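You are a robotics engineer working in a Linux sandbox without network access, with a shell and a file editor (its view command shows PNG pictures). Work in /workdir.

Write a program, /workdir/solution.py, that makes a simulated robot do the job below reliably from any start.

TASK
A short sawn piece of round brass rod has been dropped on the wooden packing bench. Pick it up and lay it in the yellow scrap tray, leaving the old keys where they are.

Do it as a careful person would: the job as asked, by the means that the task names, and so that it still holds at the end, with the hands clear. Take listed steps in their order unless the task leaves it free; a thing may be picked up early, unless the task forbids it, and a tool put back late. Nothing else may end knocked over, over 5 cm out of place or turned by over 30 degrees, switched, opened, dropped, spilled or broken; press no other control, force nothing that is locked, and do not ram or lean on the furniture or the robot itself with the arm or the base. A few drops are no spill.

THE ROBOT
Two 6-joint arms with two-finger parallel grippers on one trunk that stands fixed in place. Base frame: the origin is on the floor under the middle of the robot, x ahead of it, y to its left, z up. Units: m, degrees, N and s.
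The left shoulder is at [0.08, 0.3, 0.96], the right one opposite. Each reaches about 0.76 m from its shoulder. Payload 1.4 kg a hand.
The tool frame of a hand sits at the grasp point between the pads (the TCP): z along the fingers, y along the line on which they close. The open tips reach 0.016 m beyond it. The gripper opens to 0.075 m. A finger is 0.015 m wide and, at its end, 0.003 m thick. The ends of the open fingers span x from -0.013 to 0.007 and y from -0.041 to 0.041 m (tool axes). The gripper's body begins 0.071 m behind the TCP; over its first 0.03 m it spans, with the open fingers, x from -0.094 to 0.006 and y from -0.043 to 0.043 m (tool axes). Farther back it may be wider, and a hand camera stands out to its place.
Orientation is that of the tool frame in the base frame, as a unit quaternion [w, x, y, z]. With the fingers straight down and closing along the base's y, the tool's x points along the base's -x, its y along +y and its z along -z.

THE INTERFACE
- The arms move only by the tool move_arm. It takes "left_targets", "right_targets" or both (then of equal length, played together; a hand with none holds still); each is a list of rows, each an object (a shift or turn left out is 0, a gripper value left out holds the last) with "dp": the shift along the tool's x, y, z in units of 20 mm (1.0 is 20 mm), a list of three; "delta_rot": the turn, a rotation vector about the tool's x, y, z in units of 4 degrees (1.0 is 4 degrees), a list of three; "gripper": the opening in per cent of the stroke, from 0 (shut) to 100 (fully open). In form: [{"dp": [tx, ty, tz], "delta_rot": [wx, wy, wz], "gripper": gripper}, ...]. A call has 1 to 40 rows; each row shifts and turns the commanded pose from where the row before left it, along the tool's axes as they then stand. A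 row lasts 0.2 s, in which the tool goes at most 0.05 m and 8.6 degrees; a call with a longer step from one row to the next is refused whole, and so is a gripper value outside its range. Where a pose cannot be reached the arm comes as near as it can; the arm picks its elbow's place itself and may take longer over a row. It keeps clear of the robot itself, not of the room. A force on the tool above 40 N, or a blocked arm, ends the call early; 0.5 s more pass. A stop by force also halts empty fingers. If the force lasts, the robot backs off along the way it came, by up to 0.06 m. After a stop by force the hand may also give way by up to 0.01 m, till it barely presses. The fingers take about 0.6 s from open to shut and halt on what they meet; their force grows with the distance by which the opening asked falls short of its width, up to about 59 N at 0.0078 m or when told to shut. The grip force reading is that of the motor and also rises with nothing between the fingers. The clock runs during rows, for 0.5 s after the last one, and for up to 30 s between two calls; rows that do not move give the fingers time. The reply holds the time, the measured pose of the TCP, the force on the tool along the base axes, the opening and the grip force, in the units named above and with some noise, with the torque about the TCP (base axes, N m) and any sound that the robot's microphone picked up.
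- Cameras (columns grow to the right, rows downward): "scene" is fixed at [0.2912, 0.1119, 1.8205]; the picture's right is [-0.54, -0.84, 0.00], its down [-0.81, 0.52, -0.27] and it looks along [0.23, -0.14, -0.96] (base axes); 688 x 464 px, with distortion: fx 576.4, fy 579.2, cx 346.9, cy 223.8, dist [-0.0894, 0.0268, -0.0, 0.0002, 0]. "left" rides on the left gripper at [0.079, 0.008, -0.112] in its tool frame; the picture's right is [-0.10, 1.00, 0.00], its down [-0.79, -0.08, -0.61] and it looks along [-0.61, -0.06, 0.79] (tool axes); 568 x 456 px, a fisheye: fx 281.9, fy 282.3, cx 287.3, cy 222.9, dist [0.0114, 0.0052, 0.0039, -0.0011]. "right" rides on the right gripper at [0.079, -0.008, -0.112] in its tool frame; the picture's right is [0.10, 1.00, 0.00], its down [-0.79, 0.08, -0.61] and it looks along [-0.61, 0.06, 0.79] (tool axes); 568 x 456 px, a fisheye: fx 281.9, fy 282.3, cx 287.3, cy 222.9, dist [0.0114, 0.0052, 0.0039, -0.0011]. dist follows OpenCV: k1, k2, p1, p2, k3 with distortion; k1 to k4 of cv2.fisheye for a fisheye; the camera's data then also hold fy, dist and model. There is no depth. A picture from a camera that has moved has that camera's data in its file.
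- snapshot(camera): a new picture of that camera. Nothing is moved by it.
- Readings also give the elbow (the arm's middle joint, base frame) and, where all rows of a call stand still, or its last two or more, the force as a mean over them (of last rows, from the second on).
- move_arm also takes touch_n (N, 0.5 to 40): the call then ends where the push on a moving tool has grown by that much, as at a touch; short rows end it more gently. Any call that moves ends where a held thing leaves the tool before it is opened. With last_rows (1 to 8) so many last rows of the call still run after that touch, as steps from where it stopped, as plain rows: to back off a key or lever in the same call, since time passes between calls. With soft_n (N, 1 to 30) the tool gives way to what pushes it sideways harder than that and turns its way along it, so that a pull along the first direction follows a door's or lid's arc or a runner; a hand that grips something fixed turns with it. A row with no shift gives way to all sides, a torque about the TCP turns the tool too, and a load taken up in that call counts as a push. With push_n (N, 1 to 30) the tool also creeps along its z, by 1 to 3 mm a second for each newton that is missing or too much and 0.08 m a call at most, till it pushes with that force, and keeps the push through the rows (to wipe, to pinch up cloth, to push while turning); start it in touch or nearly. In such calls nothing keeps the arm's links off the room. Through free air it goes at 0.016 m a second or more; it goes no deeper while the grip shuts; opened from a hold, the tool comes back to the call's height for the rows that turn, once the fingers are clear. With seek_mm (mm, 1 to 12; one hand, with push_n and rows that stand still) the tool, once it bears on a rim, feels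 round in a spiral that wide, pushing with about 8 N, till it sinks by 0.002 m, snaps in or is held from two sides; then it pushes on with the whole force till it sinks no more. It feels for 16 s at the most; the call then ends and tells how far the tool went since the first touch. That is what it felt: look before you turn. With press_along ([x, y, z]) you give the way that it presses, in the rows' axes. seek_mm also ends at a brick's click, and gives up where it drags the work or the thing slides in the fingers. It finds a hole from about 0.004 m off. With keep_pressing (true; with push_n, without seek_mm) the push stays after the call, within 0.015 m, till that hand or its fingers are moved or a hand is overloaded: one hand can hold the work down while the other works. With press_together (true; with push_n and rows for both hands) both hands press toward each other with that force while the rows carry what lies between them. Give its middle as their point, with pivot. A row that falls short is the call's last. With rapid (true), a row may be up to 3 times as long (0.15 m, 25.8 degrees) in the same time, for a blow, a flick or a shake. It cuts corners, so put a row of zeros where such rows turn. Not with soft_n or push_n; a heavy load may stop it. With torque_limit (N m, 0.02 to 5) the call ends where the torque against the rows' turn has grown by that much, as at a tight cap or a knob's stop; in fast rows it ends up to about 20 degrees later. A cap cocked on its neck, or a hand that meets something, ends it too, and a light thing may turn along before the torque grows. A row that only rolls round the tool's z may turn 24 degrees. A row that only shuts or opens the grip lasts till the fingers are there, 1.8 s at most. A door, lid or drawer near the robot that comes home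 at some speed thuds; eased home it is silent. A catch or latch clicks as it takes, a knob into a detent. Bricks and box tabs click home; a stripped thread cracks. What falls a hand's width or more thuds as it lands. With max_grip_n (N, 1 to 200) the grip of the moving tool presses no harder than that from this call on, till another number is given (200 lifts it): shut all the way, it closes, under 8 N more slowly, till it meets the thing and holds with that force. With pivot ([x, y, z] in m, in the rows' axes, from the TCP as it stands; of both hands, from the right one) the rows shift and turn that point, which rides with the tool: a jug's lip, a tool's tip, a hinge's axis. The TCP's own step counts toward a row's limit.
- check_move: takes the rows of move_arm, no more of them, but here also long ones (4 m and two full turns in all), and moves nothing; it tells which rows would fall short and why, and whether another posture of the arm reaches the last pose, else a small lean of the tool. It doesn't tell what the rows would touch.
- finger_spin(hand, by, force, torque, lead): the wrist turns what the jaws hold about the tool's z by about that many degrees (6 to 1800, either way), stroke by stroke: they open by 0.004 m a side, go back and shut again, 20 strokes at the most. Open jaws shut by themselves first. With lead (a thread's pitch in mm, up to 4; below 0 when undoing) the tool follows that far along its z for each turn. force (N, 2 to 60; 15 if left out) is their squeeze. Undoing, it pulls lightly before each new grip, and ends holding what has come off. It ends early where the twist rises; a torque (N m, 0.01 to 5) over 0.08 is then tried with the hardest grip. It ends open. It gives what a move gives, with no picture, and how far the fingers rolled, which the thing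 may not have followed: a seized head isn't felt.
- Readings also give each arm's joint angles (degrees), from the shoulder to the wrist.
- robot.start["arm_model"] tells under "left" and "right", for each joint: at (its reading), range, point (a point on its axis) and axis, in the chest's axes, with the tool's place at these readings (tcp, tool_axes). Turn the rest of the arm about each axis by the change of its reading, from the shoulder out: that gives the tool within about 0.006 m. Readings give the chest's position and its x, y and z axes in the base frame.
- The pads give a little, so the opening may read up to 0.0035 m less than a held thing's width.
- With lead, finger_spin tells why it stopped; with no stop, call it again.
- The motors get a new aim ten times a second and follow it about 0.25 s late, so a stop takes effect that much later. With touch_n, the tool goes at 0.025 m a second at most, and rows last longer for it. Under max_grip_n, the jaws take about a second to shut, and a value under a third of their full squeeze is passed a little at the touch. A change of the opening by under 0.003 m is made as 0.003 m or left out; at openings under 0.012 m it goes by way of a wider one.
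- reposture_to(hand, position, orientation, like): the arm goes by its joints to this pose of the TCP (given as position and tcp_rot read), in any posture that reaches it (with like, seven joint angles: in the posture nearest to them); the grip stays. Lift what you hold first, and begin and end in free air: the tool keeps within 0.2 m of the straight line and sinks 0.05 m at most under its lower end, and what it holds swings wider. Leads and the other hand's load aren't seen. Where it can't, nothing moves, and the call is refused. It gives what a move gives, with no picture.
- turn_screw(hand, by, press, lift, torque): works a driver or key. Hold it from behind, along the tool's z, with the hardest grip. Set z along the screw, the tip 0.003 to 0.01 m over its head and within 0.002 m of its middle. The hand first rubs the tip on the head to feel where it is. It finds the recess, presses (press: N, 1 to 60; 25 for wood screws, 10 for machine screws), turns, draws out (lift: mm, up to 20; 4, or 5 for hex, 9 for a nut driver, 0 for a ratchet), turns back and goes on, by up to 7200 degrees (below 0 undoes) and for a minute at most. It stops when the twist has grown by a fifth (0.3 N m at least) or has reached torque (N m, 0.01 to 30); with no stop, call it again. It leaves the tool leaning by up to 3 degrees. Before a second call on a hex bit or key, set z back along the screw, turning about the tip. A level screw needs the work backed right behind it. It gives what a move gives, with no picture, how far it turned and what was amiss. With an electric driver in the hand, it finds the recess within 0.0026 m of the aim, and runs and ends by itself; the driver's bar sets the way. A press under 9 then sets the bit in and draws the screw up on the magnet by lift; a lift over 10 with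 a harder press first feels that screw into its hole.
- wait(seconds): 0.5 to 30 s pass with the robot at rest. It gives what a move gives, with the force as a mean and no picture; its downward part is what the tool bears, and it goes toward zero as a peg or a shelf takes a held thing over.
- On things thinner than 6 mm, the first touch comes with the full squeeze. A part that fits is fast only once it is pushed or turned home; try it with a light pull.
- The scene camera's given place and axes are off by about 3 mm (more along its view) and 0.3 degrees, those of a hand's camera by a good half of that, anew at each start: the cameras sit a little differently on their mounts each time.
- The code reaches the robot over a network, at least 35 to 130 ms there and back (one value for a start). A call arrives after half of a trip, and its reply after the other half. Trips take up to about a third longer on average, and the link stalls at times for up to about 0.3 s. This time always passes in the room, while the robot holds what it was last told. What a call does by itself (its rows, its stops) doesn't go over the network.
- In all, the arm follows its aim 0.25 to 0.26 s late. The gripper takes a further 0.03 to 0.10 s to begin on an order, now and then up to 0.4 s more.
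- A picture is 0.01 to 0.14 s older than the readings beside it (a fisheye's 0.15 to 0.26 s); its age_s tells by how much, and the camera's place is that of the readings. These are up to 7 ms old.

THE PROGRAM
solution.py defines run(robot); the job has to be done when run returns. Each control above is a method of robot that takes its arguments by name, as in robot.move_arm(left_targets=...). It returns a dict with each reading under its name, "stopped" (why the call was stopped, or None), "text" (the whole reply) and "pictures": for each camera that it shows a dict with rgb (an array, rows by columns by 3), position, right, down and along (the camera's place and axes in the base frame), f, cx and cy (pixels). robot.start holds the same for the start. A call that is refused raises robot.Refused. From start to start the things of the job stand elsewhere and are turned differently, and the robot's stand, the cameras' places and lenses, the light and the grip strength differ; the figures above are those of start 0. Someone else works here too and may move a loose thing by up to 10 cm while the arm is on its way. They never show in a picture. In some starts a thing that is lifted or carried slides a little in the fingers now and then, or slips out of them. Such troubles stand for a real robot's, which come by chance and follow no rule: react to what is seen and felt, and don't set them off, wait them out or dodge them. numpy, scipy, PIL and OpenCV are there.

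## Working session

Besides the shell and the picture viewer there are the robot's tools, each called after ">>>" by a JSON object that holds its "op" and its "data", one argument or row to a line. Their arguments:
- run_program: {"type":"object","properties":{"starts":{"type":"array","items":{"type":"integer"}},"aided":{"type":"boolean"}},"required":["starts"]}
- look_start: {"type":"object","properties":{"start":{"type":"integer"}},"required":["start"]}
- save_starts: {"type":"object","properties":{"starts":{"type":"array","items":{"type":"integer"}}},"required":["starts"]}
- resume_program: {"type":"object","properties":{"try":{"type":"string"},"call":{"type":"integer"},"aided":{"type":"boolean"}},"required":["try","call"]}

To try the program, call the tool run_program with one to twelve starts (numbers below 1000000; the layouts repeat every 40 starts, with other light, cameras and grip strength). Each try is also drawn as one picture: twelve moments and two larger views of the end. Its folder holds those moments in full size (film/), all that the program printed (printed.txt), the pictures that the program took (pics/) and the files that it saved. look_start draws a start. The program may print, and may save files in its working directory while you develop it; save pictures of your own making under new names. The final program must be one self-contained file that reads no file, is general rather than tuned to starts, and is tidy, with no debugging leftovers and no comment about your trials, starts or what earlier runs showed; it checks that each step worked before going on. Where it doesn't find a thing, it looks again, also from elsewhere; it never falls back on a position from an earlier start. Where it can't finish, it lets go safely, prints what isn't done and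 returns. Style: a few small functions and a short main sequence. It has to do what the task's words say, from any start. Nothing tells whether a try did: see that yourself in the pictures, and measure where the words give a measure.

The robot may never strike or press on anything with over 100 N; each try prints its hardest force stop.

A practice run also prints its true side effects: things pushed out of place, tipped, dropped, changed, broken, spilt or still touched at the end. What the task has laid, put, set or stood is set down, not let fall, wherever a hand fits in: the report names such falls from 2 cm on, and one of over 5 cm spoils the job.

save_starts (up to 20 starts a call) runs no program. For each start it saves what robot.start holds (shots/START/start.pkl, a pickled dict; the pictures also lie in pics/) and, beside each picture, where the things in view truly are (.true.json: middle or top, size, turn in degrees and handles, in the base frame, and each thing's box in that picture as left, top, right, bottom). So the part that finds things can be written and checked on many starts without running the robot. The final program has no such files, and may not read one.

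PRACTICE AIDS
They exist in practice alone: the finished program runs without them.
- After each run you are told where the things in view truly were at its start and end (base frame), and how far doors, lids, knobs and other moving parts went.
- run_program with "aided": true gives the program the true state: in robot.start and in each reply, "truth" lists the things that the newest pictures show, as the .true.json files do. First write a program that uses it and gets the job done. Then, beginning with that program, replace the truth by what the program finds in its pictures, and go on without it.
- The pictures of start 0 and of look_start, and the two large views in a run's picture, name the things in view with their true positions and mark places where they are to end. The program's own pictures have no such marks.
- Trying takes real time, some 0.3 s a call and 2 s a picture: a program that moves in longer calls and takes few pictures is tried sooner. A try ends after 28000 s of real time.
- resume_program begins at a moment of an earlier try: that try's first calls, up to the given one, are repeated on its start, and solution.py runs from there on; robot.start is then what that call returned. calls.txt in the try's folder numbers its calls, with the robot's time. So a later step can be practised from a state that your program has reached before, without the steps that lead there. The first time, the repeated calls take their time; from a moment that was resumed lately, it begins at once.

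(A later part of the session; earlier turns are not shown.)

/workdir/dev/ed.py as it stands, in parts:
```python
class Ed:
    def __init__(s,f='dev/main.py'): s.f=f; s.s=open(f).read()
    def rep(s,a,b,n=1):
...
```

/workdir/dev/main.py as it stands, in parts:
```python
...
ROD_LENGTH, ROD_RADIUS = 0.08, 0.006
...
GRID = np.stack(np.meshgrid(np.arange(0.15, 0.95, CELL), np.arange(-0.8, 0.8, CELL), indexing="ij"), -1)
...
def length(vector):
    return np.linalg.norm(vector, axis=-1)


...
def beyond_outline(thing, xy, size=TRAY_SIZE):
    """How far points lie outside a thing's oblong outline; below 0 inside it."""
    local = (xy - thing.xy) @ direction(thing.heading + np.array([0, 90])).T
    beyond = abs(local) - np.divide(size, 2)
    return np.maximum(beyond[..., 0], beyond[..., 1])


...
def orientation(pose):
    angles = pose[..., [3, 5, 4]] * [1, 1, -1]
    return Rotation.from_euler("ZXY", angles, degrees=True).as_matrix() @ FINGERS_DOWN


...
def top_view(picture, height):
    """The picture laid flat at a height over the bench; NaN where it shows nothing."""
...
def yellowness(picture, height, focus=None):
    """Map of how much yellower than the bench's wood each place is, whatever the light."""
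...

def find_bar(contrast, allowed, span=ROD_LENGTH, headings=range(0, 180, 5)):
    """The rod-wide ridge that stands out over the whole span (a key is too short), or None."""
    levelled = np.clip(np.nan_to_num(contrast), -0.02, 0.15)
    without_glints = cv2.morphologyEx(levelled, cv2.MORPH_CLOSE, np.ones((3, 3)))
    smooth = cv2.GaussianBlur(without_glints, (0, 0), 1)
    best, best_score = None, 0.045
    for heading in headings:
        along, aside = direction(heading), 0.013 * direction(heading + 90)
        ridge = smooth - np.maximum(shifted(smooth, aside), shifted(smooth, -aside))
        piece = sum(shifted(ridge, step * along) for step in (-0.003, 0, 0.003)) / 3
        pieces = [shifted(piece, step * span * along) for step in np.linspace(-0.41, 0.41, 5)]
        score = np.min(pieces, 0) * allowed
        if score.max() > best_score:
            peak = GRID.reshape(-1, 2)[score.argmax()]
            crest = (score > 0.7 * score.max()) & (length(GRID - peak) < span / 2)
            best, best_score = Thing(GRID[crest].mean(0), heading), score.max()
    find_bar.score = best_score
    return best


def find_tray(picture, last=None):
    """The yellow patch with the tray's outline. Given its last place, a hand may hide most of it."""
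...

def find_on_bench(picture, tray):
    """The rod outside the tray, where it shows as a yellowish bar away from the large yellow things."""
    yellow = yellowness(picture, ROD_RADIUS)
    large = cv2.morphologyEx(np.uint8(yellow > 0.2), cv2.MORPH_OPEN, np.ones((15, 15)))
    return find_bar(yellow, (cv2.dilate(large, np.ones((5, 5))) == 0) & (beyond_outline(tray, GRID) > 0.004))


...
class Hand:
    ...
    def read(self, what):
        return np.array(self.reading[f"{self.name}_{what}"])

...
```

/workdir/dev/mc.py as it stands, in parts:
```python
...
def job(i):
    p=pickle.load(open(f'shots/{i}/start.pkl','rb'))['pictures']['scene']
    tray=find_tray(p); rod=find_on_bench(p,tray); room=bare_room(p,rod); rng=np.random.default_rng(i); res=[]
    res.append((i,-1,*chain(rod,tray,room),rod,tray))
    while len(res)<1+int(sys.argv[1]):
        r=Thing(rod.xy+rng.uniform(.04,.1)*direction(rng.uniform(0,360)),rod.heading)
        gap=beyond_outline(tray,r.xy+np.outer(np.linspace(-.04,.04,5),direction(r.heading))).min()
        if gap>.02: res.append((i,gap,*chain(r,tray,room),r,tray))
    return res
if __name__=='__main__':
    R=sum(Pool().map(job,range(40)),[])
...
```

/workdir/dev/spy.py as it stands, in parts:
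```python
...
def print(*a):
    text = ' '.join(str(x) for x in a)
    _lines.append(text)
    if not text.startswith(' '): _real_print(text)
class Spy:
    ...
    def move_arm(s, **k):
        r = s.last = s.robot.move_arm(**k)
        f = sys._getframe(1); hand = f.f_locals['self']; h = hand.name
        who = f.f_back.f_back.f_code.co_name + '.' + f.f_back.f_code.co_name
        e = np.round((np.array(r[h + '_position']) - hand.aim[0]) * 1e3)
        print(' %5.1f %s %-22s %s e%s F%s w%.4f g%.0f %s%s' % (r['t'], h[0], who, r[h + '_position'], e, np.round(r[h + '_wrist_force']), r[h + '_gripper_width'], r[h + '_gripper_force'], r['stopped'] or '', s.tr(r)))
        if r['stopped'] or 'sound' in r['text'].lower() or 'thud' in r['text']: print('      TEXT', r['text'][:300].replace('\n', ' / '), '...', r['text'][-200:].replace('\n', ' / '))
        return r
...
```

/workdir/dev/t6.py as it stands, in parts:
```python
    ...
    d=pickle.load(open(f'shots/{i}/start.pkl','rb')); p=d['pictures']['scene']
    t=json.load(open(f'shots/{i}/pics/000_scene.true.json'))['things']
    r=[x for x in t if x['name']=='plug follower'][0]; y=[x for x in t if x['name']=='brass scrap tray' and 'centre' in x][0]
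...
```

```bash
cd /workdir && python3 - <<'E'
import pickle,glob,re
L=pickle.load(open('runs/013_start5/log.pkl','rb'))
for i in (16,17): print(L[i][3]['text'][:1200]); print('---')
E
grep -n travel.move runs/011_start5/log.txt | cut -c1-110 | head -30;  for f in runs/013*/log.txt; do echo $f; grep -E 'travel.move' $f | grep -oE '^ *[0-9.]+ [lr]|e\[[^]]*\]' | paste - - | head -30 | tr '\n' ';'; echo; done
```

```text
t: 115.1
left_position: [0.5307, -0.0731, 0.9422]
left_tcp_rot: [0.345, -0.109, 0.927, -0.101]
left_wrist_force: [-0.5, 0.5, 0.3]
left_wrist_torque: [-0.04, 0.04, -0.1]
left_gripper_width: 0.012
left_gripper_force: 49.0
left_joint angles: [41.1, 50.9, 0.0, 47.2, 44.2, 110.6, 47.4]
left_elbow: [0.2298, 0.152, 1.1261]
right_position: [0.3199, -0.3013, 0.951]
right_tcp_rot: [0.0, 0.005, 1.0, 0.0]
right_wrist_force: [1.2, 0.1, 0.1]
right_wrist_torque: [0.01, -0.01, 0.0]
right_gripper_width: 0.075
right_gripper_force: 0.2
right_joint angles: [-0.3, 7.3, 0.0, 103.4, 69.3, 90.0, 0.3]
right_elbow: [0.114, -0.3001, 1.2221]
left joints allow a turn about the tool's z of: [170.0, -70.0]
chest position: [0.0, -0.0001, 0.9599]
chest axes: [[1.0, 0.0, 0.0], [0.0, 1.0, 0.0], [0.0, 0.0, 1.0]]
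---
t: 131.0
left_position: [0.3133, 0.3007, 0.9074]
left_tcp_rot: [0.05, -0.002, 0.998, -0.03]
left_wrist_force: [3.6, -1.0, 1.1]
left_wrist_torque: [0.03, -0.03, 0.03]
left_gripper_width: 0.0288
left_gripper_force: 0.1
left_joint angles: [-2.2, 2.7, 0.0, 117.9, 53.8, 86.3, -1.9]
left_elbow: [0.0929, 0.3009, 1.2239]
right_position: [0.3199, -0.3012, 0.9512]
right_tcp_rot: [0.0, 0.005, 1.0, 0.0]
right_wrist_force: [-0.1, 0.0, 0.0]
right_wrist_torque: [-0.02, -0.05, -0.02]
right_gripper_width: 0.075
right_gripper_force: 0.0
right_joint angles: [-0.3, 7.3, 0.0, 103.4, 69.3, 90.0, 0.3]
right_elbow: [0.1132, -0.2999, 1.2219]
left joints allow a turn about the tool's z of: [120.0, -130.0]
chest position: [0.0, -0.0001, 0.9599]
chest axes: [[1.0, 0.0, 0.0], [0.0, 1.0, 0.0], [0.0, 0.0, 1.0]]
---
1:   2.4 l travel.move            [0.3203, 0.2972, 0.9796] e[ 0. -1. -0.] F[ 3. -0.  2.] w0.0750 g0  ROD [0.81
2:   4.7 r travel.move            [0.3223, -0.3025, 0.9784] e[ 2. -0. -2.] F[3. 1. 2.] w0.0750 g0  ROD [0.81, 
6:  14.8 l travel.move            [0.7625, 0.1076, 0.956] e[-1. -1.  6.] F[-16.   4.  -0.] w0.0000 g38  ROD [0
14:  25.8 l travel.move            [0.3202, 0.3, 0.9825] e[0. 2. 3.] F[ 6. -1.  1.] w0.0000 g0  ROD [0.81, 0.0
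18:  35.5 l travel.move            [0.76, 0.1043, 0.9701] e[-3. -1. 20.] F[-15.   5.  -1.] w0.0000 g0  ROD [0.
26:  46.6 l travel.move            [0.3192, 0.2975, 0.9833] e[-1. -1.  3.] F[ 7. -2.  2.] w0.0000 g0  ROD [0.8
30:  56.3 l travel.move            [0.7605, 0.1036, 0.974] e[-2. -1. 24.] F[-17.   5.  -2.] w0.0000 g0  ROD [0
37:  71.4 l travel.move            [0.3208, 0.2984, 0.9845] e[1. 0. 5.] F[ 3. -0.  2.] w0.0000 g0  ROD [0.811,
41:  80.8 l travel.move            [0.7617, 0.1081, 0.9796] e[-2. -1. 30.] F[ 6. -2.  2.] w0.0000 g0  ROD [0.8
49:  97.1 l travel.move            [0.32, 0.298, 0.985] e[ 0. -0.  5.] F[ 4. -0.  2.] w0.0000 g0  ROD [0.82, 0
53: 106.7 l travel.move            [0.768, 0.1028, 0.9707] e[-3. -1. 21.] F[-16.   4.   0.] w0.0000 g0  ROD [0
60: 117.1 l travel.move            [0.3212, 0.2988, 0.9817] e[1. 1. 2.] F[ 4. -0.  1.] w0.0000 g0  ROD [0.82, 
64: 126.6 l travel.move            [0.7705, 0.1011, 0.969] e[-1. -3. 20.] F[-12.   3.  -1.] w0.0000 g0  ROD [0
71: 136.7 l travel.move            [0.3195, 0.2982, 0.9842] e[-0.  0.  4.] F[ 4. -0.  2.] w0.0000 g0  ROD [0.8
75: 146.3 l travel.move            [0.7669, 0.1037, 0.9498] e[-4.  1.  1.] F[-14.   4.  -1.] w0.0000 g0  ROD [
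82: 156.7 l travel.move            [0.3216, 0.2983, 0.9853] e[2. 0. 5.] F[ 4. -0.  2.] w0.0000 g0  ROD [0.82, 
86: 166.2 l travel.move            [0.7668, 0.1036, 0.9551] e[-4.  0.  6.] F[-16.   4.  -1.] w0.0000 g0  ROD [
93: 182.1 l travel.move            [0.3166, 0.2946, 0.988] e[-3. -3.  8.] F[ 4. -1.  2.] w0.0000 g0  ROD [0.82
97: 191.6 l travel.move            [0.7659, 0.0985, 1.0061] e[-5. -5. 57.] F[-16.   4.  -2.] w0.0000 g0  ROD [
104: 206.9 l travel.move            [0.3175, 0.2939, 0.9874] e[-2. -4.  7.] F[3. 0. 2.] w0.0000 g0  ROD [0.82,
108: 216.3 l travel.move            [0.7655, 0.0986, 1.0071] e[-6. -5. 58.] F[-15.   4.  -1.] w0.0000 g0  ROD 
115: 231.8 l travel.move            [0.3156, 0.2942, 0.9871] e[-4. -4.  7.] F[2. 0. 1.] w0.0000 g0  ROD [0.82,
119: 241.5 l travel.move            [0.7654, 0.0988, 0.9992] e[-6. -4. 50.] F[-9.  2. -1.] w0.0000 g0  ROD [0.
126: 256.7 l travel.move            [0.3178, 0.2932, 0.9872] e[-2. -5.  7.] F[ 3. -0.  2.] w0.0000 g0  ROD [0.
130: 266.3 l travel.move            [0.7669, 0.0984, 1.0068] e[-4. -5. 58.] F[-0.  1.  1.] w0.0000 g0  ROD [0.
137: 282.1 l travel.move            [0.3161, 0.2928, 0.9856] e[-4. -5.  6.] F[ 5. -1.  2.] w0.0000 g0  ROD [0.
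runs/013_start21/log.txt
   3.0 l	e[-0. -2. -0.];   5.3 r	e[ 1. -0. -0.];  10.1 l	e[ -2.  -1. -27.];  12.9 r	e[ -2.   1. -27.];  16.0 l	e[  2.   0. -30.];  19.0 r	e[  3.  -1. -32.];  29.4 l	e[  2.  -1. -28.];  32.5 r	e[ -2.  -1. -29.];  35.6 l	e[ -1.   3. -31.];  38.6 r	e[  4.   0. -31.];  53.7 l	e[ -3.  -2. -26.];  73.3 l	e[2. 3. 1.];  80.7 l	e[ 0.  1. -8.]; 116.3 l	e[ 0. -0.  1.]; 119.1 l	e[ 0. -0.  0.]; 120.5 r	e[ 1.  0. -3.]; 125.0 l	e[ -1.   3. -32.]; 127.7 r	e[ -2.   1. -28.]; 130.8 l	e[  1.   2. -32.]; 133.8 r	e[  3.  -1. -30.]; 143.2 l	e[  1.  -1. -31.]; 146.1 r	e[ -2.  -2. -28.]; 149.2 l	e[ -1.   4. -33.]; 152.2 r	e[  2.   1. -30.];
runs/013_start22/log.txt
   2.4 l	e[ 1. -0. -1.];   4.8 r	e[ 1. -0.  0.];   9.8 l	e[ -1.   1. -28.];  12.6 r	e[  2.   1. -29.];  15.8 l	e[  2.  -0. -32.];  18.8 r	e[  2.  -0. -30.];  29.8 l	e[ -2.   0. -29.];  32.7 r	e[ -2.  -1. -28.];  36.0 l	e[  3.   1. -31.];  38.9 r	e[  2.   2. -30.];  56.1 r	e[ -0.  -4. -25.];  94.3 r	e[  1.   0. -32.];  99.1 l	e[ -1.   1. -29.]; 102.1 r	e[ -2.   1. -29.]; 105.3 l	e[  2.  -1. -31.]; 108.3 r	e[  1.  -1. -31.]; 116.5 l	e[ -2.  -0. -29.]; 119.5 r	e[ -2.  -1. -30.]; 122.8 l	e[  3.   1. -32.]; 125.8 r	e[  2.   0. -31.]; 134.8 l	e[ -2.   1. -29.]; 137.8 r	e[ -2.   1. -30.]; 141.0 l	e[  3.  -1. -32.]; 144.0 r	e[  1.  -1. -32.]; 151.3 l	e[ -2.  -1. -30.]; 154.3 r	e[ -3.  -0. -29.]; 157.5 l	e[  1.   2. -32.]; 160.5 r	e[  2.   2. -32.]; 169.2 l	e[ -2.   1. -30.]; 172.2 r	e[ -1.   0. -28.];
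runs/013_start24/log.txt
   2.4 l	e[1. 0. 0.];   4.7 r	e[ 2. -0. -0.];   9.5 l	e[ -1.   1. -29.];  12.3 r	e[ -1.   1. -29.];  15.4 l	e[  2.  -1. -31.];  18.4 r	e[  3.  -1. -32.];  29.0 l	e[ -0.  -2. -30.];  31.9 r	e[ -1.  -0. -29.];  35.1 l	e[  1.   0. -31.];  38.0 r	e[  3.   1. -30.];  53.2 l	e[  1.  -1. -26.];  89.7 l	e[  2.   0. -32.];  97.8 r	e[  1.  -1. -21.]; 136.6 r	e[  2.   1. -30.]; 141.1 l	e[ -1.   1. -29.]; 144.1 r	e[ -2.   1. -27.]; 147.2 l	e[  3.  -0. -31.]; 150.2 r	e[  2.  -1. -29.]; 157.3 l	e[  0.  -2. -29.]; 160.3 r	e[ -2.  -1. -28.]; 163.4 l	e[  2.   1. -32.]; 166.4 r	e[  1.   1. -30.]; 175.2 l	e[ -1.   1. -29.]; 178.1 r	e[ -2.   2. -28.]; 181.3 l	e[  2.  -1. -31.]; 184.2 r	e[  0.  -1. -31.]; 191.5 l	e[ -1.  -1. -30.]; 194.5 r	e[ -2.  -0. -29.]; 197.6 l	e[  1.   0. -32.]; 200.6 r	e[  1.   1. -30.];
runs/013_start4/log.txt
   2.4 l	e[0. 1. 0.];   4.8 r	e[ 2.  0. -1.];   9.8 l	e[  0.   2. -30.];  12.6 r	e[ -1.   1. -29.];  15.9 l	e[  3.  -1. -31.];  18.9 r	e[  2.  -0. -31.];  29.5 l	e[ -0.  -1. -29.];  32.5 r	e[ -3.  -1. -29.];  35.8 l	e[  2.   2. -31.];  38.8 r	e[  0.   1. -31.];  54.3 l	e[  1.  -0. -23.];  99.0 l	e[  3.  -1. -32.]; 106.2 l	e[  1.  -1. -23.]; 141.9 l	e[  1.  -1. -31.]; 149.5 r	e[ -2.  -2. -24.]; 192.0 r	e[  3.  -0. -32.]; 200.1 r	e[  1.  -1. -21.]; 248.9 r	e[  2.   1. -32.]; 253.8 l	e[ -1.   2. -29.]; 256.7 r	e[ -1.   1. -30.]; 260.0 l	e[  2.   0. -31.]; 263.0 r	e[  2.  -2. -32.]; 271.4 l	e[ -2.   0. -29.]; 274.4 r	e[ -1.  -1. -29.]; 277.6 l	e[  3.   3. -32.]; 280.6 r	e[  2.   1. -32.]; 290.8 l	e[ -2.   2. -28.]; 293.8 r	e[ -1.   1. -30.]; 297.1 l	e[  2.  -0. -32.]; 300.1 r	e[  3.  -0. -31.];
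runs/013_start5/log.txt
   2.4 l	e[ 0. -1. -0.];   4.7 r	e[ 2. -0. -2.];   9.8 l	e[ 10.  -4. -28.];  12.5 r	e[ -1.   2. -28.];  15.7 l	e[  2.   1. -31.];  18.7 r	e[  1.  -0. -30.];  29.7 l	e[ 12.   4. -28.];  32.8 r	e[ -1.  -2. -27.];  36.0 l	e[  1.   1. -31.];  39.0 r	e[  2.   1. -29.];  56.7 l	e[ -3.  -0. -26.];  65.5 l	e[ -0.   1. -30.];  74.7 l	e[ -3.  -1. -24.];  90.0 l	e[ -2.   1. -30.];  97.5 l	e[ -3.   3. -24.]; 131.0 l	e[ -7.   3. -73.]; 138.2 r	e[  0.  -1. -18.]; 171.0 r	e[  1.   1. -30.]; 174.5 l	e[-1. -0.  1.]; 175.9 r	e[-3. -1. -3.]; 180.5 l	e[ 13.  -4. -28.]; 183.2 r	e[ -5.  -1. -27.]; 186.4 l	e[  3.  -1. -32.]; 189.4 r	e[ -2.  -2. -31.]; 198.8 l	e[ 12.   3. -29.]; 201.8 r	e[ -2.  -4. -29.]; 205.0 l	e[  5.  -1. -30.]; 207.9 r	e[ -1.   1. -31.];
```

```bash
cd /workdir && cat > solution.py <<'E'
def run(robot):
    print(robot.start['text'][:1500])
    r = robot.check_move(left_targets=[{"dp":[0,0,0]}])
    print('CHECK', {k: v for k, v in r.items() if k != 'pictures'})
E
```

```text
(no output)
```

>>> {"op": "resume_program", "data": {
  "try": "013_start5",
  "call": 48,
  "aided": true
}}

```text
start 5: the program ran to its end; ended at 126 s after 1 calls; force stops 0; side effects: none; picture: runs/014_start5/film.png
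truly, at the start (base frame, m): plug follower middle [0.81, 0.083, 0.886], turned 157.0 degrees; brass scrap tray top [0.692, -0.193, 0.883], turned 87.0 degrees; brass scrap tray middle [0.692, -0.193, 0.895], turned 87.0 degrees; polishing cloth middle [0.65, 0.501, 0.881], its own corners [[0.498, 0.577, 0.881], [0.499, 0.573, 0.883], [0.799, 0.573, 0.883], [0.799, 0.574, 0.881]], 52% lying open; shop rag middle [0.702, -0.501, 0.881], its own corners [[0.55, -0.385, 0.881], [0.583, -0.643, 0.881], [0.844, -0.613, 0.881], [0.812, -0.356, 0.883]], 100% lying open; old key middle [0.82, -0.299, 0.881], turned -76.0 degrees
truly, at the end (base frame, m): plug follower middle [0.594, -0.071, 0.886], turned -176.0 degrees; brass scrap tray top [0.692, -0.193, 0.883], turned 87.0 degrees; brass scrap tray middle [0.692, -0.193, 0.895], turned 87.0 degrees; old key middle [0.82, -0.299, 0.881], turned -76.0 degrees; nickel scrap tray middle [0.92, -0.11, 0.895], turned -90.0 degrees; old key middle [0.87, -0.279, 0.881], turned -65.0 degrees; shop rag middle [0.702, -0.501, 0.881], its own corners [[0.55, -0.385, 0.881], [0.583, -0.643, 0.881], [0.844, -0.613, 0.881], [0.812, -0.356, 0.883]], 100% lying open
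t: 126.4
left_position: [0.5195, -0.0654, 0.9592]
left_tcp_rot: [0.389, -0.121, 0.904, -0.131]
left_wrist_force: [-2.2, 1.1, 0.8]
left_wrist_torque: [0.05, 0.08, -0.01]
left_gripper_width: 0.0288
left_gripper_force: 0.1
left_joint angles: [41.8, 39.5, 0.0, 66.8, 29.5, 112.6, 47.7]
left_elbow: [0.2001, 0.175, 1.1639]
right_position: [0.3197, -0.3012, 0.9514]
right_tcp_rot: [0.0, 0.005, 1.0, 0.0]
right_wrist_force: [0.6, -0.3, 0.6]
right_wrist_torque: [0.0, -0.01, -0.03]
right_gripper_width: 0.075
right_gripper_force: 0.1
right_joint angles: [-0.3, 7.3, 0.0, 103.4, 69.3, 90.0, 0.3]
right_elbow: [0.113, -0.3, 1.222]
left joints allow a turn about the tool's z of: [170.0, -70.0]
chest position: [0.0, -0.0001, 0.9599]
chest axes: [[1.0, 0.0, 0.0], [0.0, 1.0, 0.0], [0.0, 0.0, 1.0]]
CHECK {'stopped': None, 'text': 'every row is in reach', 'every row is in reach': '', 'truth': [{'name': 'plug follower', 'centre': [0.594, -0.071, 0.886], 'size': [0.08, 0.013, 0.013], 'yaw': -176.0, 'tilt': 0, 'foot_top_z': [0.88, 0.893]}, {'name': 'brass scrap tray', 'top': [0.692, -0.193, 0.883], 'size': [0.142, 0.102], 'yaw': 87.0}, {'name': 'brass scrap tray', 'centre': [0.692, -0.193, 0.895], 'size': [0.15, 0.11, 0.03], 'yaw': 87.0, 'tilt': 0, 'foot_top_z': [0.88, 0.91]}, {'name': 'old key', 'centre': [0.82, -0.299, 0.881], 'size': [0.056, 0.024, 0.002], 'yaw': -76.0, 'tilt': 0, 'foot_top_z': [0.88, 0.882]}, {'name': 'nickel scrap tray', 'centre': [0.92, -0.11, 0.895], 'size': [0.15, 0.11, 0.03], 'yaw': -90.0, 'tilt': 0, 'foot_top_z': [0.88, 0.91]}, {'name': 'old key', 'centre': [0.87, -0.279, 0.881], 'size': [0.056, 0.024, 0.002], 'yaw': -65.0, 'tilt': 0, 'foot_top_z': [0.88, 0.882]}, {'name': 'shop rag', 'centre': [0.702, -0.501, 0.881], 'corners': [[0.583, -0.643, 0.881], [0.844, -0.613, 0.881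], [0.812, -0.356, 0.883], [0.55, -0.385, 0.881]], 'top_z': 0.883, 'own_corners': [[0.55, -0.385, 0.881], [0.583, -0.643, 0.881], [0.844, -0.613, 0.881], [0.812, -0.356, 0.883]], 'lies_open': 1.0}]}
```

```bash
cd /workdir && cat > solution.py <<'E'
import numpy as np
from scipy.spatial.transform import Rotation
def show(tag, r):
    import re
    ks = [(k, r[k]) for k in r if not re.match(r'(left|right)_|pictures|text|truth|t$|stopped|chest|arm_model|.*joints allow', k)]
    print(tag, r['t'], r['left_position'], r['left_tcp_rot'], r['left_wrist_force'], r['left_gripper_width'], r['stopped'], ks)
def run(robot):
    show('start', robot.start)
    R = Rotation.from_quat(np.roll(robot.start['left_tcp_rot'], -1)).as_matrix()
    def up(d, n, **k):
        return robot.move_arm(left_targets=[dict(dp=(R.T @ [0, 0, d / n / 0.02]).tolist(), **k)] * n)
    show('down 40', up(-0.04, 4))
    show('down 35', up(-0.035, 5))
    show('up 15', up(0.015, 2))
    show('up 60', up(0.06, 5))
    show('down 40', up(-0.04, 4))
    show('down 35', up(-0.035, 5))
    show('up 15', up(0.015, 2))
    show('open', up(0.0, 2, gripper=38))
    show('up 60', up(0.06, 5))
E
```

```text
(no output)
```

>>> {"op": "resume_program", "data": {
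  "try": "013_start5",
  "call": 43,
  "aided": true
}}

```text
start 5: the program ran to its end; ended at 131 s after 9 calls; force stops 0; side effects: none; picture: runs/015_start5/film.png
truly, at the start (base frame, m): plug follower middle [0.81, 0.083, 0.886], turned 157.0 degrees; brass scrap tray top [0.692, -0.193, 0.883], turned 87.0 degrees; brass scrap tray middle [0.692, -0.193, 0.895], turned 87.0 degrees; polishing cloth middle [0.65, 0.501, 0.881], its own corners [[0.498, 0.577, 0.881], [0.499, 0.573, 0.883], [0.799, 0.573, 0.883], [0.799, 0.574, 0.881]], 52% lying open; shop rag middle [0.702, -0.501, 0.881], its own corners [[0.55, -0.385, 0.881], [0.583, -0.643, 0.881], [0.844, -0.613, 0.881], [0.812, -0.356, 0.883]], 100% lying open; old key middle [0.82, -0.299, 0.881], turned -76.0 degrees
truly, at the end (base frame, m): plug follower middle [0.59, -0.067, 0.886], turned -176.0 degrees; brass scrap tray top [0.692, -0.193, 0.883], turned 87.0 degrees; brass scrap tray middle [0.692, -0.193, 0.895], turned 87.0 degrees; old key middle [0.82, -0.299, 0.881], turned -76.0 degrees; nickel scrap tray middle [0.92, -0.11, 0.895], turned -90.0 degrees; old key middle [0.87, -0.279, 0.881], turned -65.0 degrees; shop rag middle [0.702, -0.501, 0.881], its own corners [[0.55, -0.385, 0.881], [0.583, -0.643, 0.881], [0.844, -0.613, 0.881], [0.812, -0.356, 0.883]], 100% lying open
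start 118.4 [0.5303, -0.0736, 0.942] [0.345, -0.108, 0.927, -0.1] [0.1, -1.1, 0.2] 0.012 None []
down 40 119.8 [0.5358, -0.0771, 0.9169] [0.36, -0.113, 0.92, -0.109] [6.6, -6.0, 5.8] 0.012 None []
down 35 121.4 [0.5454, -0.0844, 0.9158] [0.39, -0.121, 0.903, -0.132] [1.4, -1.0, 10.8] 0.012 None []
up 15 122.3 [0.545, -0.0836, 0.9168] [0.389, -0.121, 0.904, -0.131] [-6.4, 5.3, 2.3] 0.012 None []
up 60 123.9 [0.5291, -0.072, 0.9445] [0.353, -0.111, 0.924, -0.097] [-6.9, 5.7, -2.0] 0.012 None []
down 40 125.2 [0.5349, -0.0768, 0.9166] [0.359, -0.113, 0.92, -0.105] [5.0, -5.6, 6.6] 0.012 None []
down 35 126.8 [0.5448, -0.0845, 0.916] [0.387, -0.121, 0.904, -0.131] [4.2, -4.8, 10.4] 0.012 None []
up 15 127.8 [0.5445, -0.0838, 0.9165] [0.387, -0.122, 0.905, -0.131] [-5.6, 5.2, 2.1] 0.012 None []
open 129.3 [0.5465, -0.0874, 0.9217] [0.393, -0.124, 0.9, -0.138] [2.3, -3.1, 0.5] 0.0288 None [('left hand out of reach, approached as far as the arm can', "row 1 (row 1: the arm can't take that pose from this posture; short by 0.0 m and 6.0 degrees)")]
up 60 130.9 [0.5241, -0.0693, 0.9247] [0.381, -0.12, 0.909, -0.122] [-2.2, 2.4, -4.7] 0.0288 None []
```

```bash
cd /workdir && cat > dev/t16.py <<'E'
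import pickle,glob,re,sys
sys.path.insert(0,'dev')
from main import *
np.set_printoptions(precision=3,suppress=True,linewidth=200)
E={}
for d in sorted(glob.glob('runs/011*')):
    if d.endswith('start5'): continue
    L=pickle.load(open(d+'/log.pkl','rb')); T=open(d+'/log.txt').read().split('\n')
    for i,l in enumerate(T):
        m=re.match(r' *[\d.]+ ([lr]) (\S+) +\[.*?\] e\[(.*?)\]',l)
        if m: E.setdefault(m[2],[]).append(np.array(m[3].split(),float)); hand=m[1]
        m=re.match(r' +snap (\d+)',l)
        if m: k=int(m[1])
        if l.startswith('   sideways'):
            pose=np.array(re.findall(r'\[([^\]]*)\]',l)[-1].split(),float)
            r=L[k][3]; h='left' if hand=='l' else 'right'
            R=Rotation.from_quat(np.roll(r[h+'_tcp_rot'],-1)).as_matrix()
            print(d[-7:],h,pose[3:],np.round(np.degrees(Rotation.from_matrix(R@orientation(pose).T).as_rotvec()),1))
for k,v in E.items():
    v=np.array(v); print(k,len(v),v.min(0),v.max(0),length(v).max())
E
python3 dev/t16.py
```

```text
_start0 left [-117.861    0.      51.   ] [0.1 0.2 0.1]
_start0 left [-42.562  40.      0.   ] [ 0.1 -0.   0.4]
start14 left [26.013 35.     0.   ] [-0.4 -0.1 -0.2]
start15 left [-52.806  35.      8.   ] [0.5 0.4 0.3]
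start15 left [-60.248  35.      0.   ] [0.3 1.3 0.3]
start18 left [ 17.555  35.    -16.   ] [-0.2 -0.1 -0.2]
start18 left [21.304 35.     0.   ] [ 0.1  0.9 -0.3]
start21 left [86.416 20.     0.   ] [ 0.  -0.6 -0.3]
start26 left [25.506 10.     0.   ] [-0.4 -0.8 -0.4]
start26 right [29.3 35.   0. ] [ 0.2 -0.2 -0.5]
start28 left [-27.44  40.     0.  ] [-0.  -0.6  0. ]
start28 left [-25.726  45.     12.   ] [0.1 0.2 0.3]
_start3 right [-10.585  40.      8.   ] [ 0.4 -0.5  0.4]
start31 left [-60.692  45.      4.   ] [-0.  -0.5  0.1]
start31 left [-33.939  35.      4.   ] [-0.1 -0.4  0.4]
start31 right [-25.253  40.     20.   ] [-0.1  0.3  0.4]
start36 left [ 43.027  30.    -12.   ] [-0.3 -0.3 -0.2]
start36 left [ 27.104  40.    -16.   ] [ 0.   0.6 -0.3]
start37 left [26.282 40.    -8.   ] [-0.4 -0.6 -0.2]
start37 right [17.273 35.     0.   ] [ 0.4  0.1 -0.1]
travel.move 62 [-4. -2. -8.] [5. 7. 9.] 9.9498743710662
sink.move 114 [ -5.  -6. -14.] [12.  6. 22.] 25.079872407968907
draw_nearer.move 1 [13. -4. 19.] [13. -4. 19.] 23.366642891095847
pick_up.move 18 [-4. -2. -9.] [2. 4. 9.] 9.273618495495704
pick_up.shut 18 [-5. -7. 17.] [ 9.  9. 26.] 27.80287754891569
lift.move 27 [-6. -4. -8.] [1. 3. 9.] 10.04987562112089
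carry.move 14 [ -6.  -0. -10.] [32. 28.  4.] 43.68065933568311
lay_down.move 13 [-5. -1. -7.] [-0.  4.  1.] 7.681145747868608
let_go.move 26 [-2. -5.  2.] [ 9.  7. 14.] 15.84297951775486
```

```bash
cd /workdir && ls shots | sort -n | tr '\n' ' '; nproc; cat > dev/t17.py <<'E'
import pickle,glob,re,sys,json,os
sys.path.insert(0,'dev')
from multiprocessing import Pool
import main
from main import *
np.set_printoptions(precision=3,suppress=True,linewidth=200)
src=open('dev/main.py').read().replace('None, 0.045','None, 0.0')
M={}; exec(src,M)
def job(i):
    p=pickle.load(open(f'shots/{i}/start.pkl','rb'))['pictures']['scene']
    t=json.load(open(f'shots/{i}/pics/000_scene.true.json'))['things']
    r=[x for x in t if x['name']=='plug follower'][0]
    tray=find_tray(p); ts=find_tray.score
    rod=M['find_on_bench'](p,tray); s=M['find_bar'].score
    yellow = yellowness(p, ROD_RADIUS)
    large = cv2.morphologyEx(np.uint8(yellow > 0.2), cv2.MORPH_OPEN, np.ones((15, 15)))
    f=M['find_bar'](yellow,(cv2.dilate(large, np.ones((5, 5))) == 0) & (beyond_outline(tray, GRID) > 0.004)&(length(GRID-r['centre'][:2])>0.06)); fs=M['find_bar'].score
    near=min(t,key=lambda x:length(np.array(x.get('centre',x.get('top'))[:2])-f.xy))
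    return i,ts,s,length(rod.xy-r['centre'][:2]),fs,f.xy,near['name'],length(np.array(near.get('centre',near.get('top'))[:2])-f.xy),p['position']
if __name__=='__main__':
    R=Pool().map(job,sorted(int(x) for x in os.listdir('shots')))
    print('tray min',sorted(round(float(r[1]),2) for r in R)[:6]); print('rod min',sorted((round(float(r[2]),3),r[0]) for r in R)[:8]); print('err max',max(r[3] for r in R))
    for r in sorted(R,key=lambda r:-r[4])[:10]: print(r[0],'true %.3f false %.3f'%(r[2],r[4]),r[5],r[6],'%.3f'%r[7])
    for r in R:
        if r[0]%40 in (2,22): print(r[0],r[8])
E
OMP_NUM_THREADS=1 python3 dev/t17.py
```

```text
0 1 2 3 4 5 6 7 8 9 10 11 12 13 14 15 16 17 18 19 20 21 22 23 24 25 26 27 28 29 30 31 32 33 34 35 36 37 38 39 2
tray min [0.85, 0.86, 0.87, 0.88, 0.9, 0.9]
rod min [(0.048, 4), (0.075, 17), (0.082, 0), (0.088, 5), (0.097, 14), (0.098, 35), (0.099, 3), (0.1, 23)]
err max 0.011270527644631708
24 true 0.163 false 0.027 [0.809 0.399] old key 0.011
13 true 0.159 false 0.026 [0.771 0.526] polishing cloth 0.142
12 true 0.108 false 0.023 [ 0.821 -0.227] old key 0.003
28 true 0.155 false 0.022 [0.784 0.406] old key 0.008
34 true 0.139 false 0.022 [ 0.816 -0.174] old key 0.006
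6 true 0.104 false 0.021 [ 0.464 -0.188] brass scrap tray 0.081
35 true 0.098 false 0.020 [ 0.156 -0.078] plug follower 0.431
25 true 0.116 false 0.019 [ 0.867 -0.231] old key 0.051
23 true 0.100 false 0.019 [ 0.807 -0.187] old key 0.015
22 true 0.129 false 0.018 [0.823 0.268] old key 0.005
2 [0.33  0.028 1.878]
22 [ 0.656 -0.235  1.771]
```

>>> {"op": "save_starts", "data": {
  "starts": [1000,1001,1002,1003,1004,1005,1006,1007,1008,1009,1010,1011,1012,1013,1014,1015,1016,1017,1018,1019]
}}

```text
shots/1000: start.pkl, pics/000_scene.true.json, pics/000_right.true.json, pics/000_left.true.json
shots/1001: start.pkl, pics/000_scene.true.json, pics/000_right.true.json, pics/000_left.true.json
shots/1002: start.pkl, pics/000_scene.true.json, pics/000_right.true.json, pics/000_left.true.json
shots/1003: start.pkl, pics/000_scene.true.json, pics/000_right.true.json, pics/000_left.true.json
shots/1004: start.pkl, pics/000_scene.true.json, pics/000_right.true.json, pics/000_left.true.json
shots/1005: start.pkl, pics/000_scene.true.json, pics/000_right.true.json, pics/000_left.true.json
shots/1006: start.pkl, pics/000_scene.true.json, pics/000_right.true.json, pics/000_left.true.json
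shots/1007: start.pkl, pics/000_scene.true.json, pics/000_right.true.json, pics/000_left.true.json
shots/1008: start.pkl, pics/000_scene.true.json, pics/000_right.true.json, pics/000_left.true.json
shots/1009: start.pkl, pics/000_scene.true.json, pics/000_right.true.json, pics/000_left.true.json
shots/1010: start.pkl, pics/000_scene.true.json, pics/000_right.true.json, pics/000_left.true.json
shots/1011: start.pkl, pics/000_scene.true.json, pics/000_right.true.json, pics/000_left.true.json
shots/1012: start.pkl, pics/000_scene.true.json, pics/000_right.true.json, pics/000_left.true.json
shots/1013: start.pkl, pics/000_scene.true.json, pics/000_right.true.json, pics/000_left.true.json
shots/1014: start.pkl, pics/000_scene.true.json, pics/000_right.true.json, pics/000_left.true.json
shots/1015: start.pkl, pics/000_scene.true.json, pics/000_right.true.json, pics/000_left.true.json
shots/1016: start.pkl, pics/000_scene.true.json, pics/000_right.true.json, pics/000_left.true.json
shots/1017: start.pkl, pics/000_scene.true.json, pics/000_right.true.json, pics/000_left.true.json
shots/1018: start.pkl, pics/000_scene.true.json, pics/000_right.true.json, pics/000_left.true.json
shots/1019: start.pkl, pics/000_scene.true.json, pics/000_right.true.json, pics/000_left.true.json
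```

>>> {"op": "save_starts", "data": {
  "starts": [1020,1021,1022,1023,1024,1025,1026,1027,1028,1029,1030,1031,1032,1033,1034,1035,1036,1037,1038,1039]
}}

```text
shots/1020: start.pkl, pics/000_scene.true.json, pics/000_right.true.json, pics/000_left.true.json
shots/1021: start.pkl, pics/000_scene.true.json, pics/000_right.true.json, pics/000_left.true.json
shots/1022: start.pkl, pics/000_scene.true.json, pics/000_right.true.json, pics/000_left.true.json
shots/1023: start.pkl, pics/000_scene.true.json, pics/000_right.true.json, pics/000_left.true.json
shots/1024: start.pkl, pics/000_scene.true.json, pics/000_right.true.json, pics/000_left.true.json
shots/1025: start.pkl, pics/000_scene.true.json, pics/000_right.true.json, pics/000_left.true.json
shots/1026: start.pkl, pics/000_scene.true.json, pics/000_right.true.json, pics/000_left.true.json
shots/1027: start.pkl, pics/000_scene.true.json, pics/000_right.true.json, pics/000_left.true.json
shots/1028: start.pkl, pics/000_scene.true.json, pics/000_right.true.json, pics/000_left.true.json
shots/1029: start.pkl, pics/000_scene.true.json, pics/000_right.true.json, pics/000_left.true.json
shots/1030: start.pkl, pics/000_scene.true.json, pics/000_right.true.json, pics/000_left.true.json
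shots/1031: start.pkl, pics/000_scene.true.json, pics/000_right.true.json, pics/000_left.true.json
shots/1032: start.pkl, pics/000_scene.true.json, pics/000_right.true.json, pics/000_left.true.json
shots/1033: start.pkl, pics/000_scene.true.json, pics/000_right.true.json, pics/000_left.true.json
shots/1034: start.pkl, pics/000_scene.true.json, pics/000_right.true.json, pics/000_left.true.json
shots/1035: start.pkl, pics/000_scene.true.json, pics/000_right.true.json, pics/000_left.true.json
shots/1036: start.pkl, pics/000_scene.true.json, pics/000_right.true.json, pics/000_left.true.json
shots/1037: start.pkl, pics/000_scene.true.json, pics/000_right.true.json, pics/000_left.true.json
shots/1038: start.pkl, pics/000_scene.true.json, pics/000_right.true.json, pics/000_left.true.json
shots/1039: start.pkl, pics/000_scene.true.json, pics/000_right.true.json, pics/000_left.true.json
```

>>> {"op": "save_starts", "data": {
  "starts": [1044,1084,1124,1164,1204,1057,1097,1040,1080,1045,1085,1062,1102,1142,1061,1101,1054,1075,1043,1063]
}}

```text
shots/1044: start.pkl, pics/000_scene.true.json, pics/000_right.true.json, pics/000_left.true.json
shots/1084: start.pkl, pics/000_scene.true.json, pics/000_right.true.json, pics/000_left.true.json
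shots/1124: start.pkl, pics/000_scene.true.json, pics/000_right.true.json, pics/000_left.true.json
shots/1164: start.pkl, pics/000_scene.true.json, pics/000_right.true.json, pics/000_left.true.json
shots/1204: start.pkl, pics/000_scene.true.json, pics/000_right.true.json, pics/000_left.true.json
shots/1057: start.pkl, pics/000_scene.true.json, pics/000_right.true.json, pics/000_left.true.json
shots/1097: start.pkl, pics/000_scene.true.json, pics/000_right.true.json, pics/000_left.true.json
shots/1040: start.pkl, pics/000_scene.true.json, pics/000_right.true.json, pics/000_left.true.json
shots/1080: start.pkl, pics/000_scene.true.json, pics/000_right.true.json, pics/000_left.true.json
shots/1045: start.pkl, pics/000_scene.true.json, pics/000_right.true.json, pics/000_left.true.json
shots/1085: start.pkl, pics/000_scene.true.json, pics/000_right.true.json, pics/000_left.true.json
shots/1062: start.pkl, pics/000_scene.true.json, pics/000_right.true.json, pics/000_left.true.json
shots/1102: start.pkl, pics/000_scene.true.json, pics/000_right.true.json, pics/000_left.true.json
shots/1142: start.pkl, pics/000_scene.true.json, pics/000_right.true.json, pics/000_left.true.json
shots/1061: start.pkl, pics/000_scene.true.json, pics/000_right.true.json, pics/000_left.true.json
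shots/1101: start.pkl, pics/000_scene.true.json, pics/000_right.true.json, pics/000_left.true.json
shots/1054: start.pkl, pics/000_scene.true.json, pics/000_right.true.json, pics/000_left.true.json
shots/1075: start.pkl, pics/000_scene.true.json, pics/000_right.true.json, pics/000_left.true.json
shots/1043: start.pkl, pics/000_scene.true.json, pics/000_right.true.json, pics/000_left.true.json
shots/1063: start.pkl, pics/000_scene.true.json, pics/000_right.true.json, pics/000_left.true.json
```

```bash
cd /workdir && OMP_NUM_THREADS=1 python3 dev/t17.py
```

```text
tray min [0.75, 0.77, 0.79, 0.83, 0.83, 0.83]
rod min [(0.04, 1004), (0.048, 4), (0.064, 1019), (0.075, 17), (0.079, 1084), (0.082, 0), (0.082, 1036), (0.088, 5)]
err max 0.46408976879895547
1075 true 0.131 false 0.131 [0.741 0.531] polishing cloth 0.115
1040 true 0.150 false 0.044 [0.697 0.482] polishing cloth 0.119
24 true 0.163 false 0.027 [0.809 0.399] old key 0.011
13 true 0.159 false 0.026 [0.771 0.526] polishing cloth 0.142
1014 true 0.156 false 0.025 [0.922 0.407] plug follower 0.366
12 true 0.108 false 0.023 [ 0.821 -0.227] old key 0.003
1006 true 0.127 false 0.022 [ 0.463 -0.185] brass scrap tray 0.082
1084 true 0.079 false 0.022 [ 0.817 -0.177] old key 0.003
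28 true 0.155 false 0.022 [0.784 0.406] old key 0.008
34 true 0.139 false 0.022 [ 0.816 -0.174] old key 0.006
2 [0.33  0.028 1.878]
22 [ 0.656 -0.235  1.771]
1002 [ 0.284 -0.031  1.868]
1022 [ 0.243 -0.103  1.806]
1062 [0.225 0.079 1.804]
1102 [ 0.302 -0.048  1.822]
1142 [0.24  0.122 1.802]
```

```bash
cd /workdir && cat > dev/v6.py <<'E'
import pickle,sys,json
sys.path.insert(0,'dev')
from main import *
rows=[]
for i in sys.argv[1:]:
    p=pickle.load(open(f'shots/{i}/start.pkl','rb'))['pictures']['scene']
    tv=np.nan_to_num(top_view(p,ROD_RADIUS))[::-1,::-1][20:300]
    y=np.nan_to_num(yellowness(p,ROD_RADIUS))[::-1,::-1][20:300]
    yv=np.clip(128+y*400,0,255)[...,None].repeat(3,2)
    row=np.hstack([tv,yv]).astype(np.uint8).copy(); cv2.putText(row,i,(5,20),0,.7,(255,0,0),2)
    rows.append(row)
cv2.imwrite('pics/v6.png',np.vstack(rows)[...,::-1])
E
python3 dev/v6.py 1075 1040 1004 4
```

```text
(no output)
```

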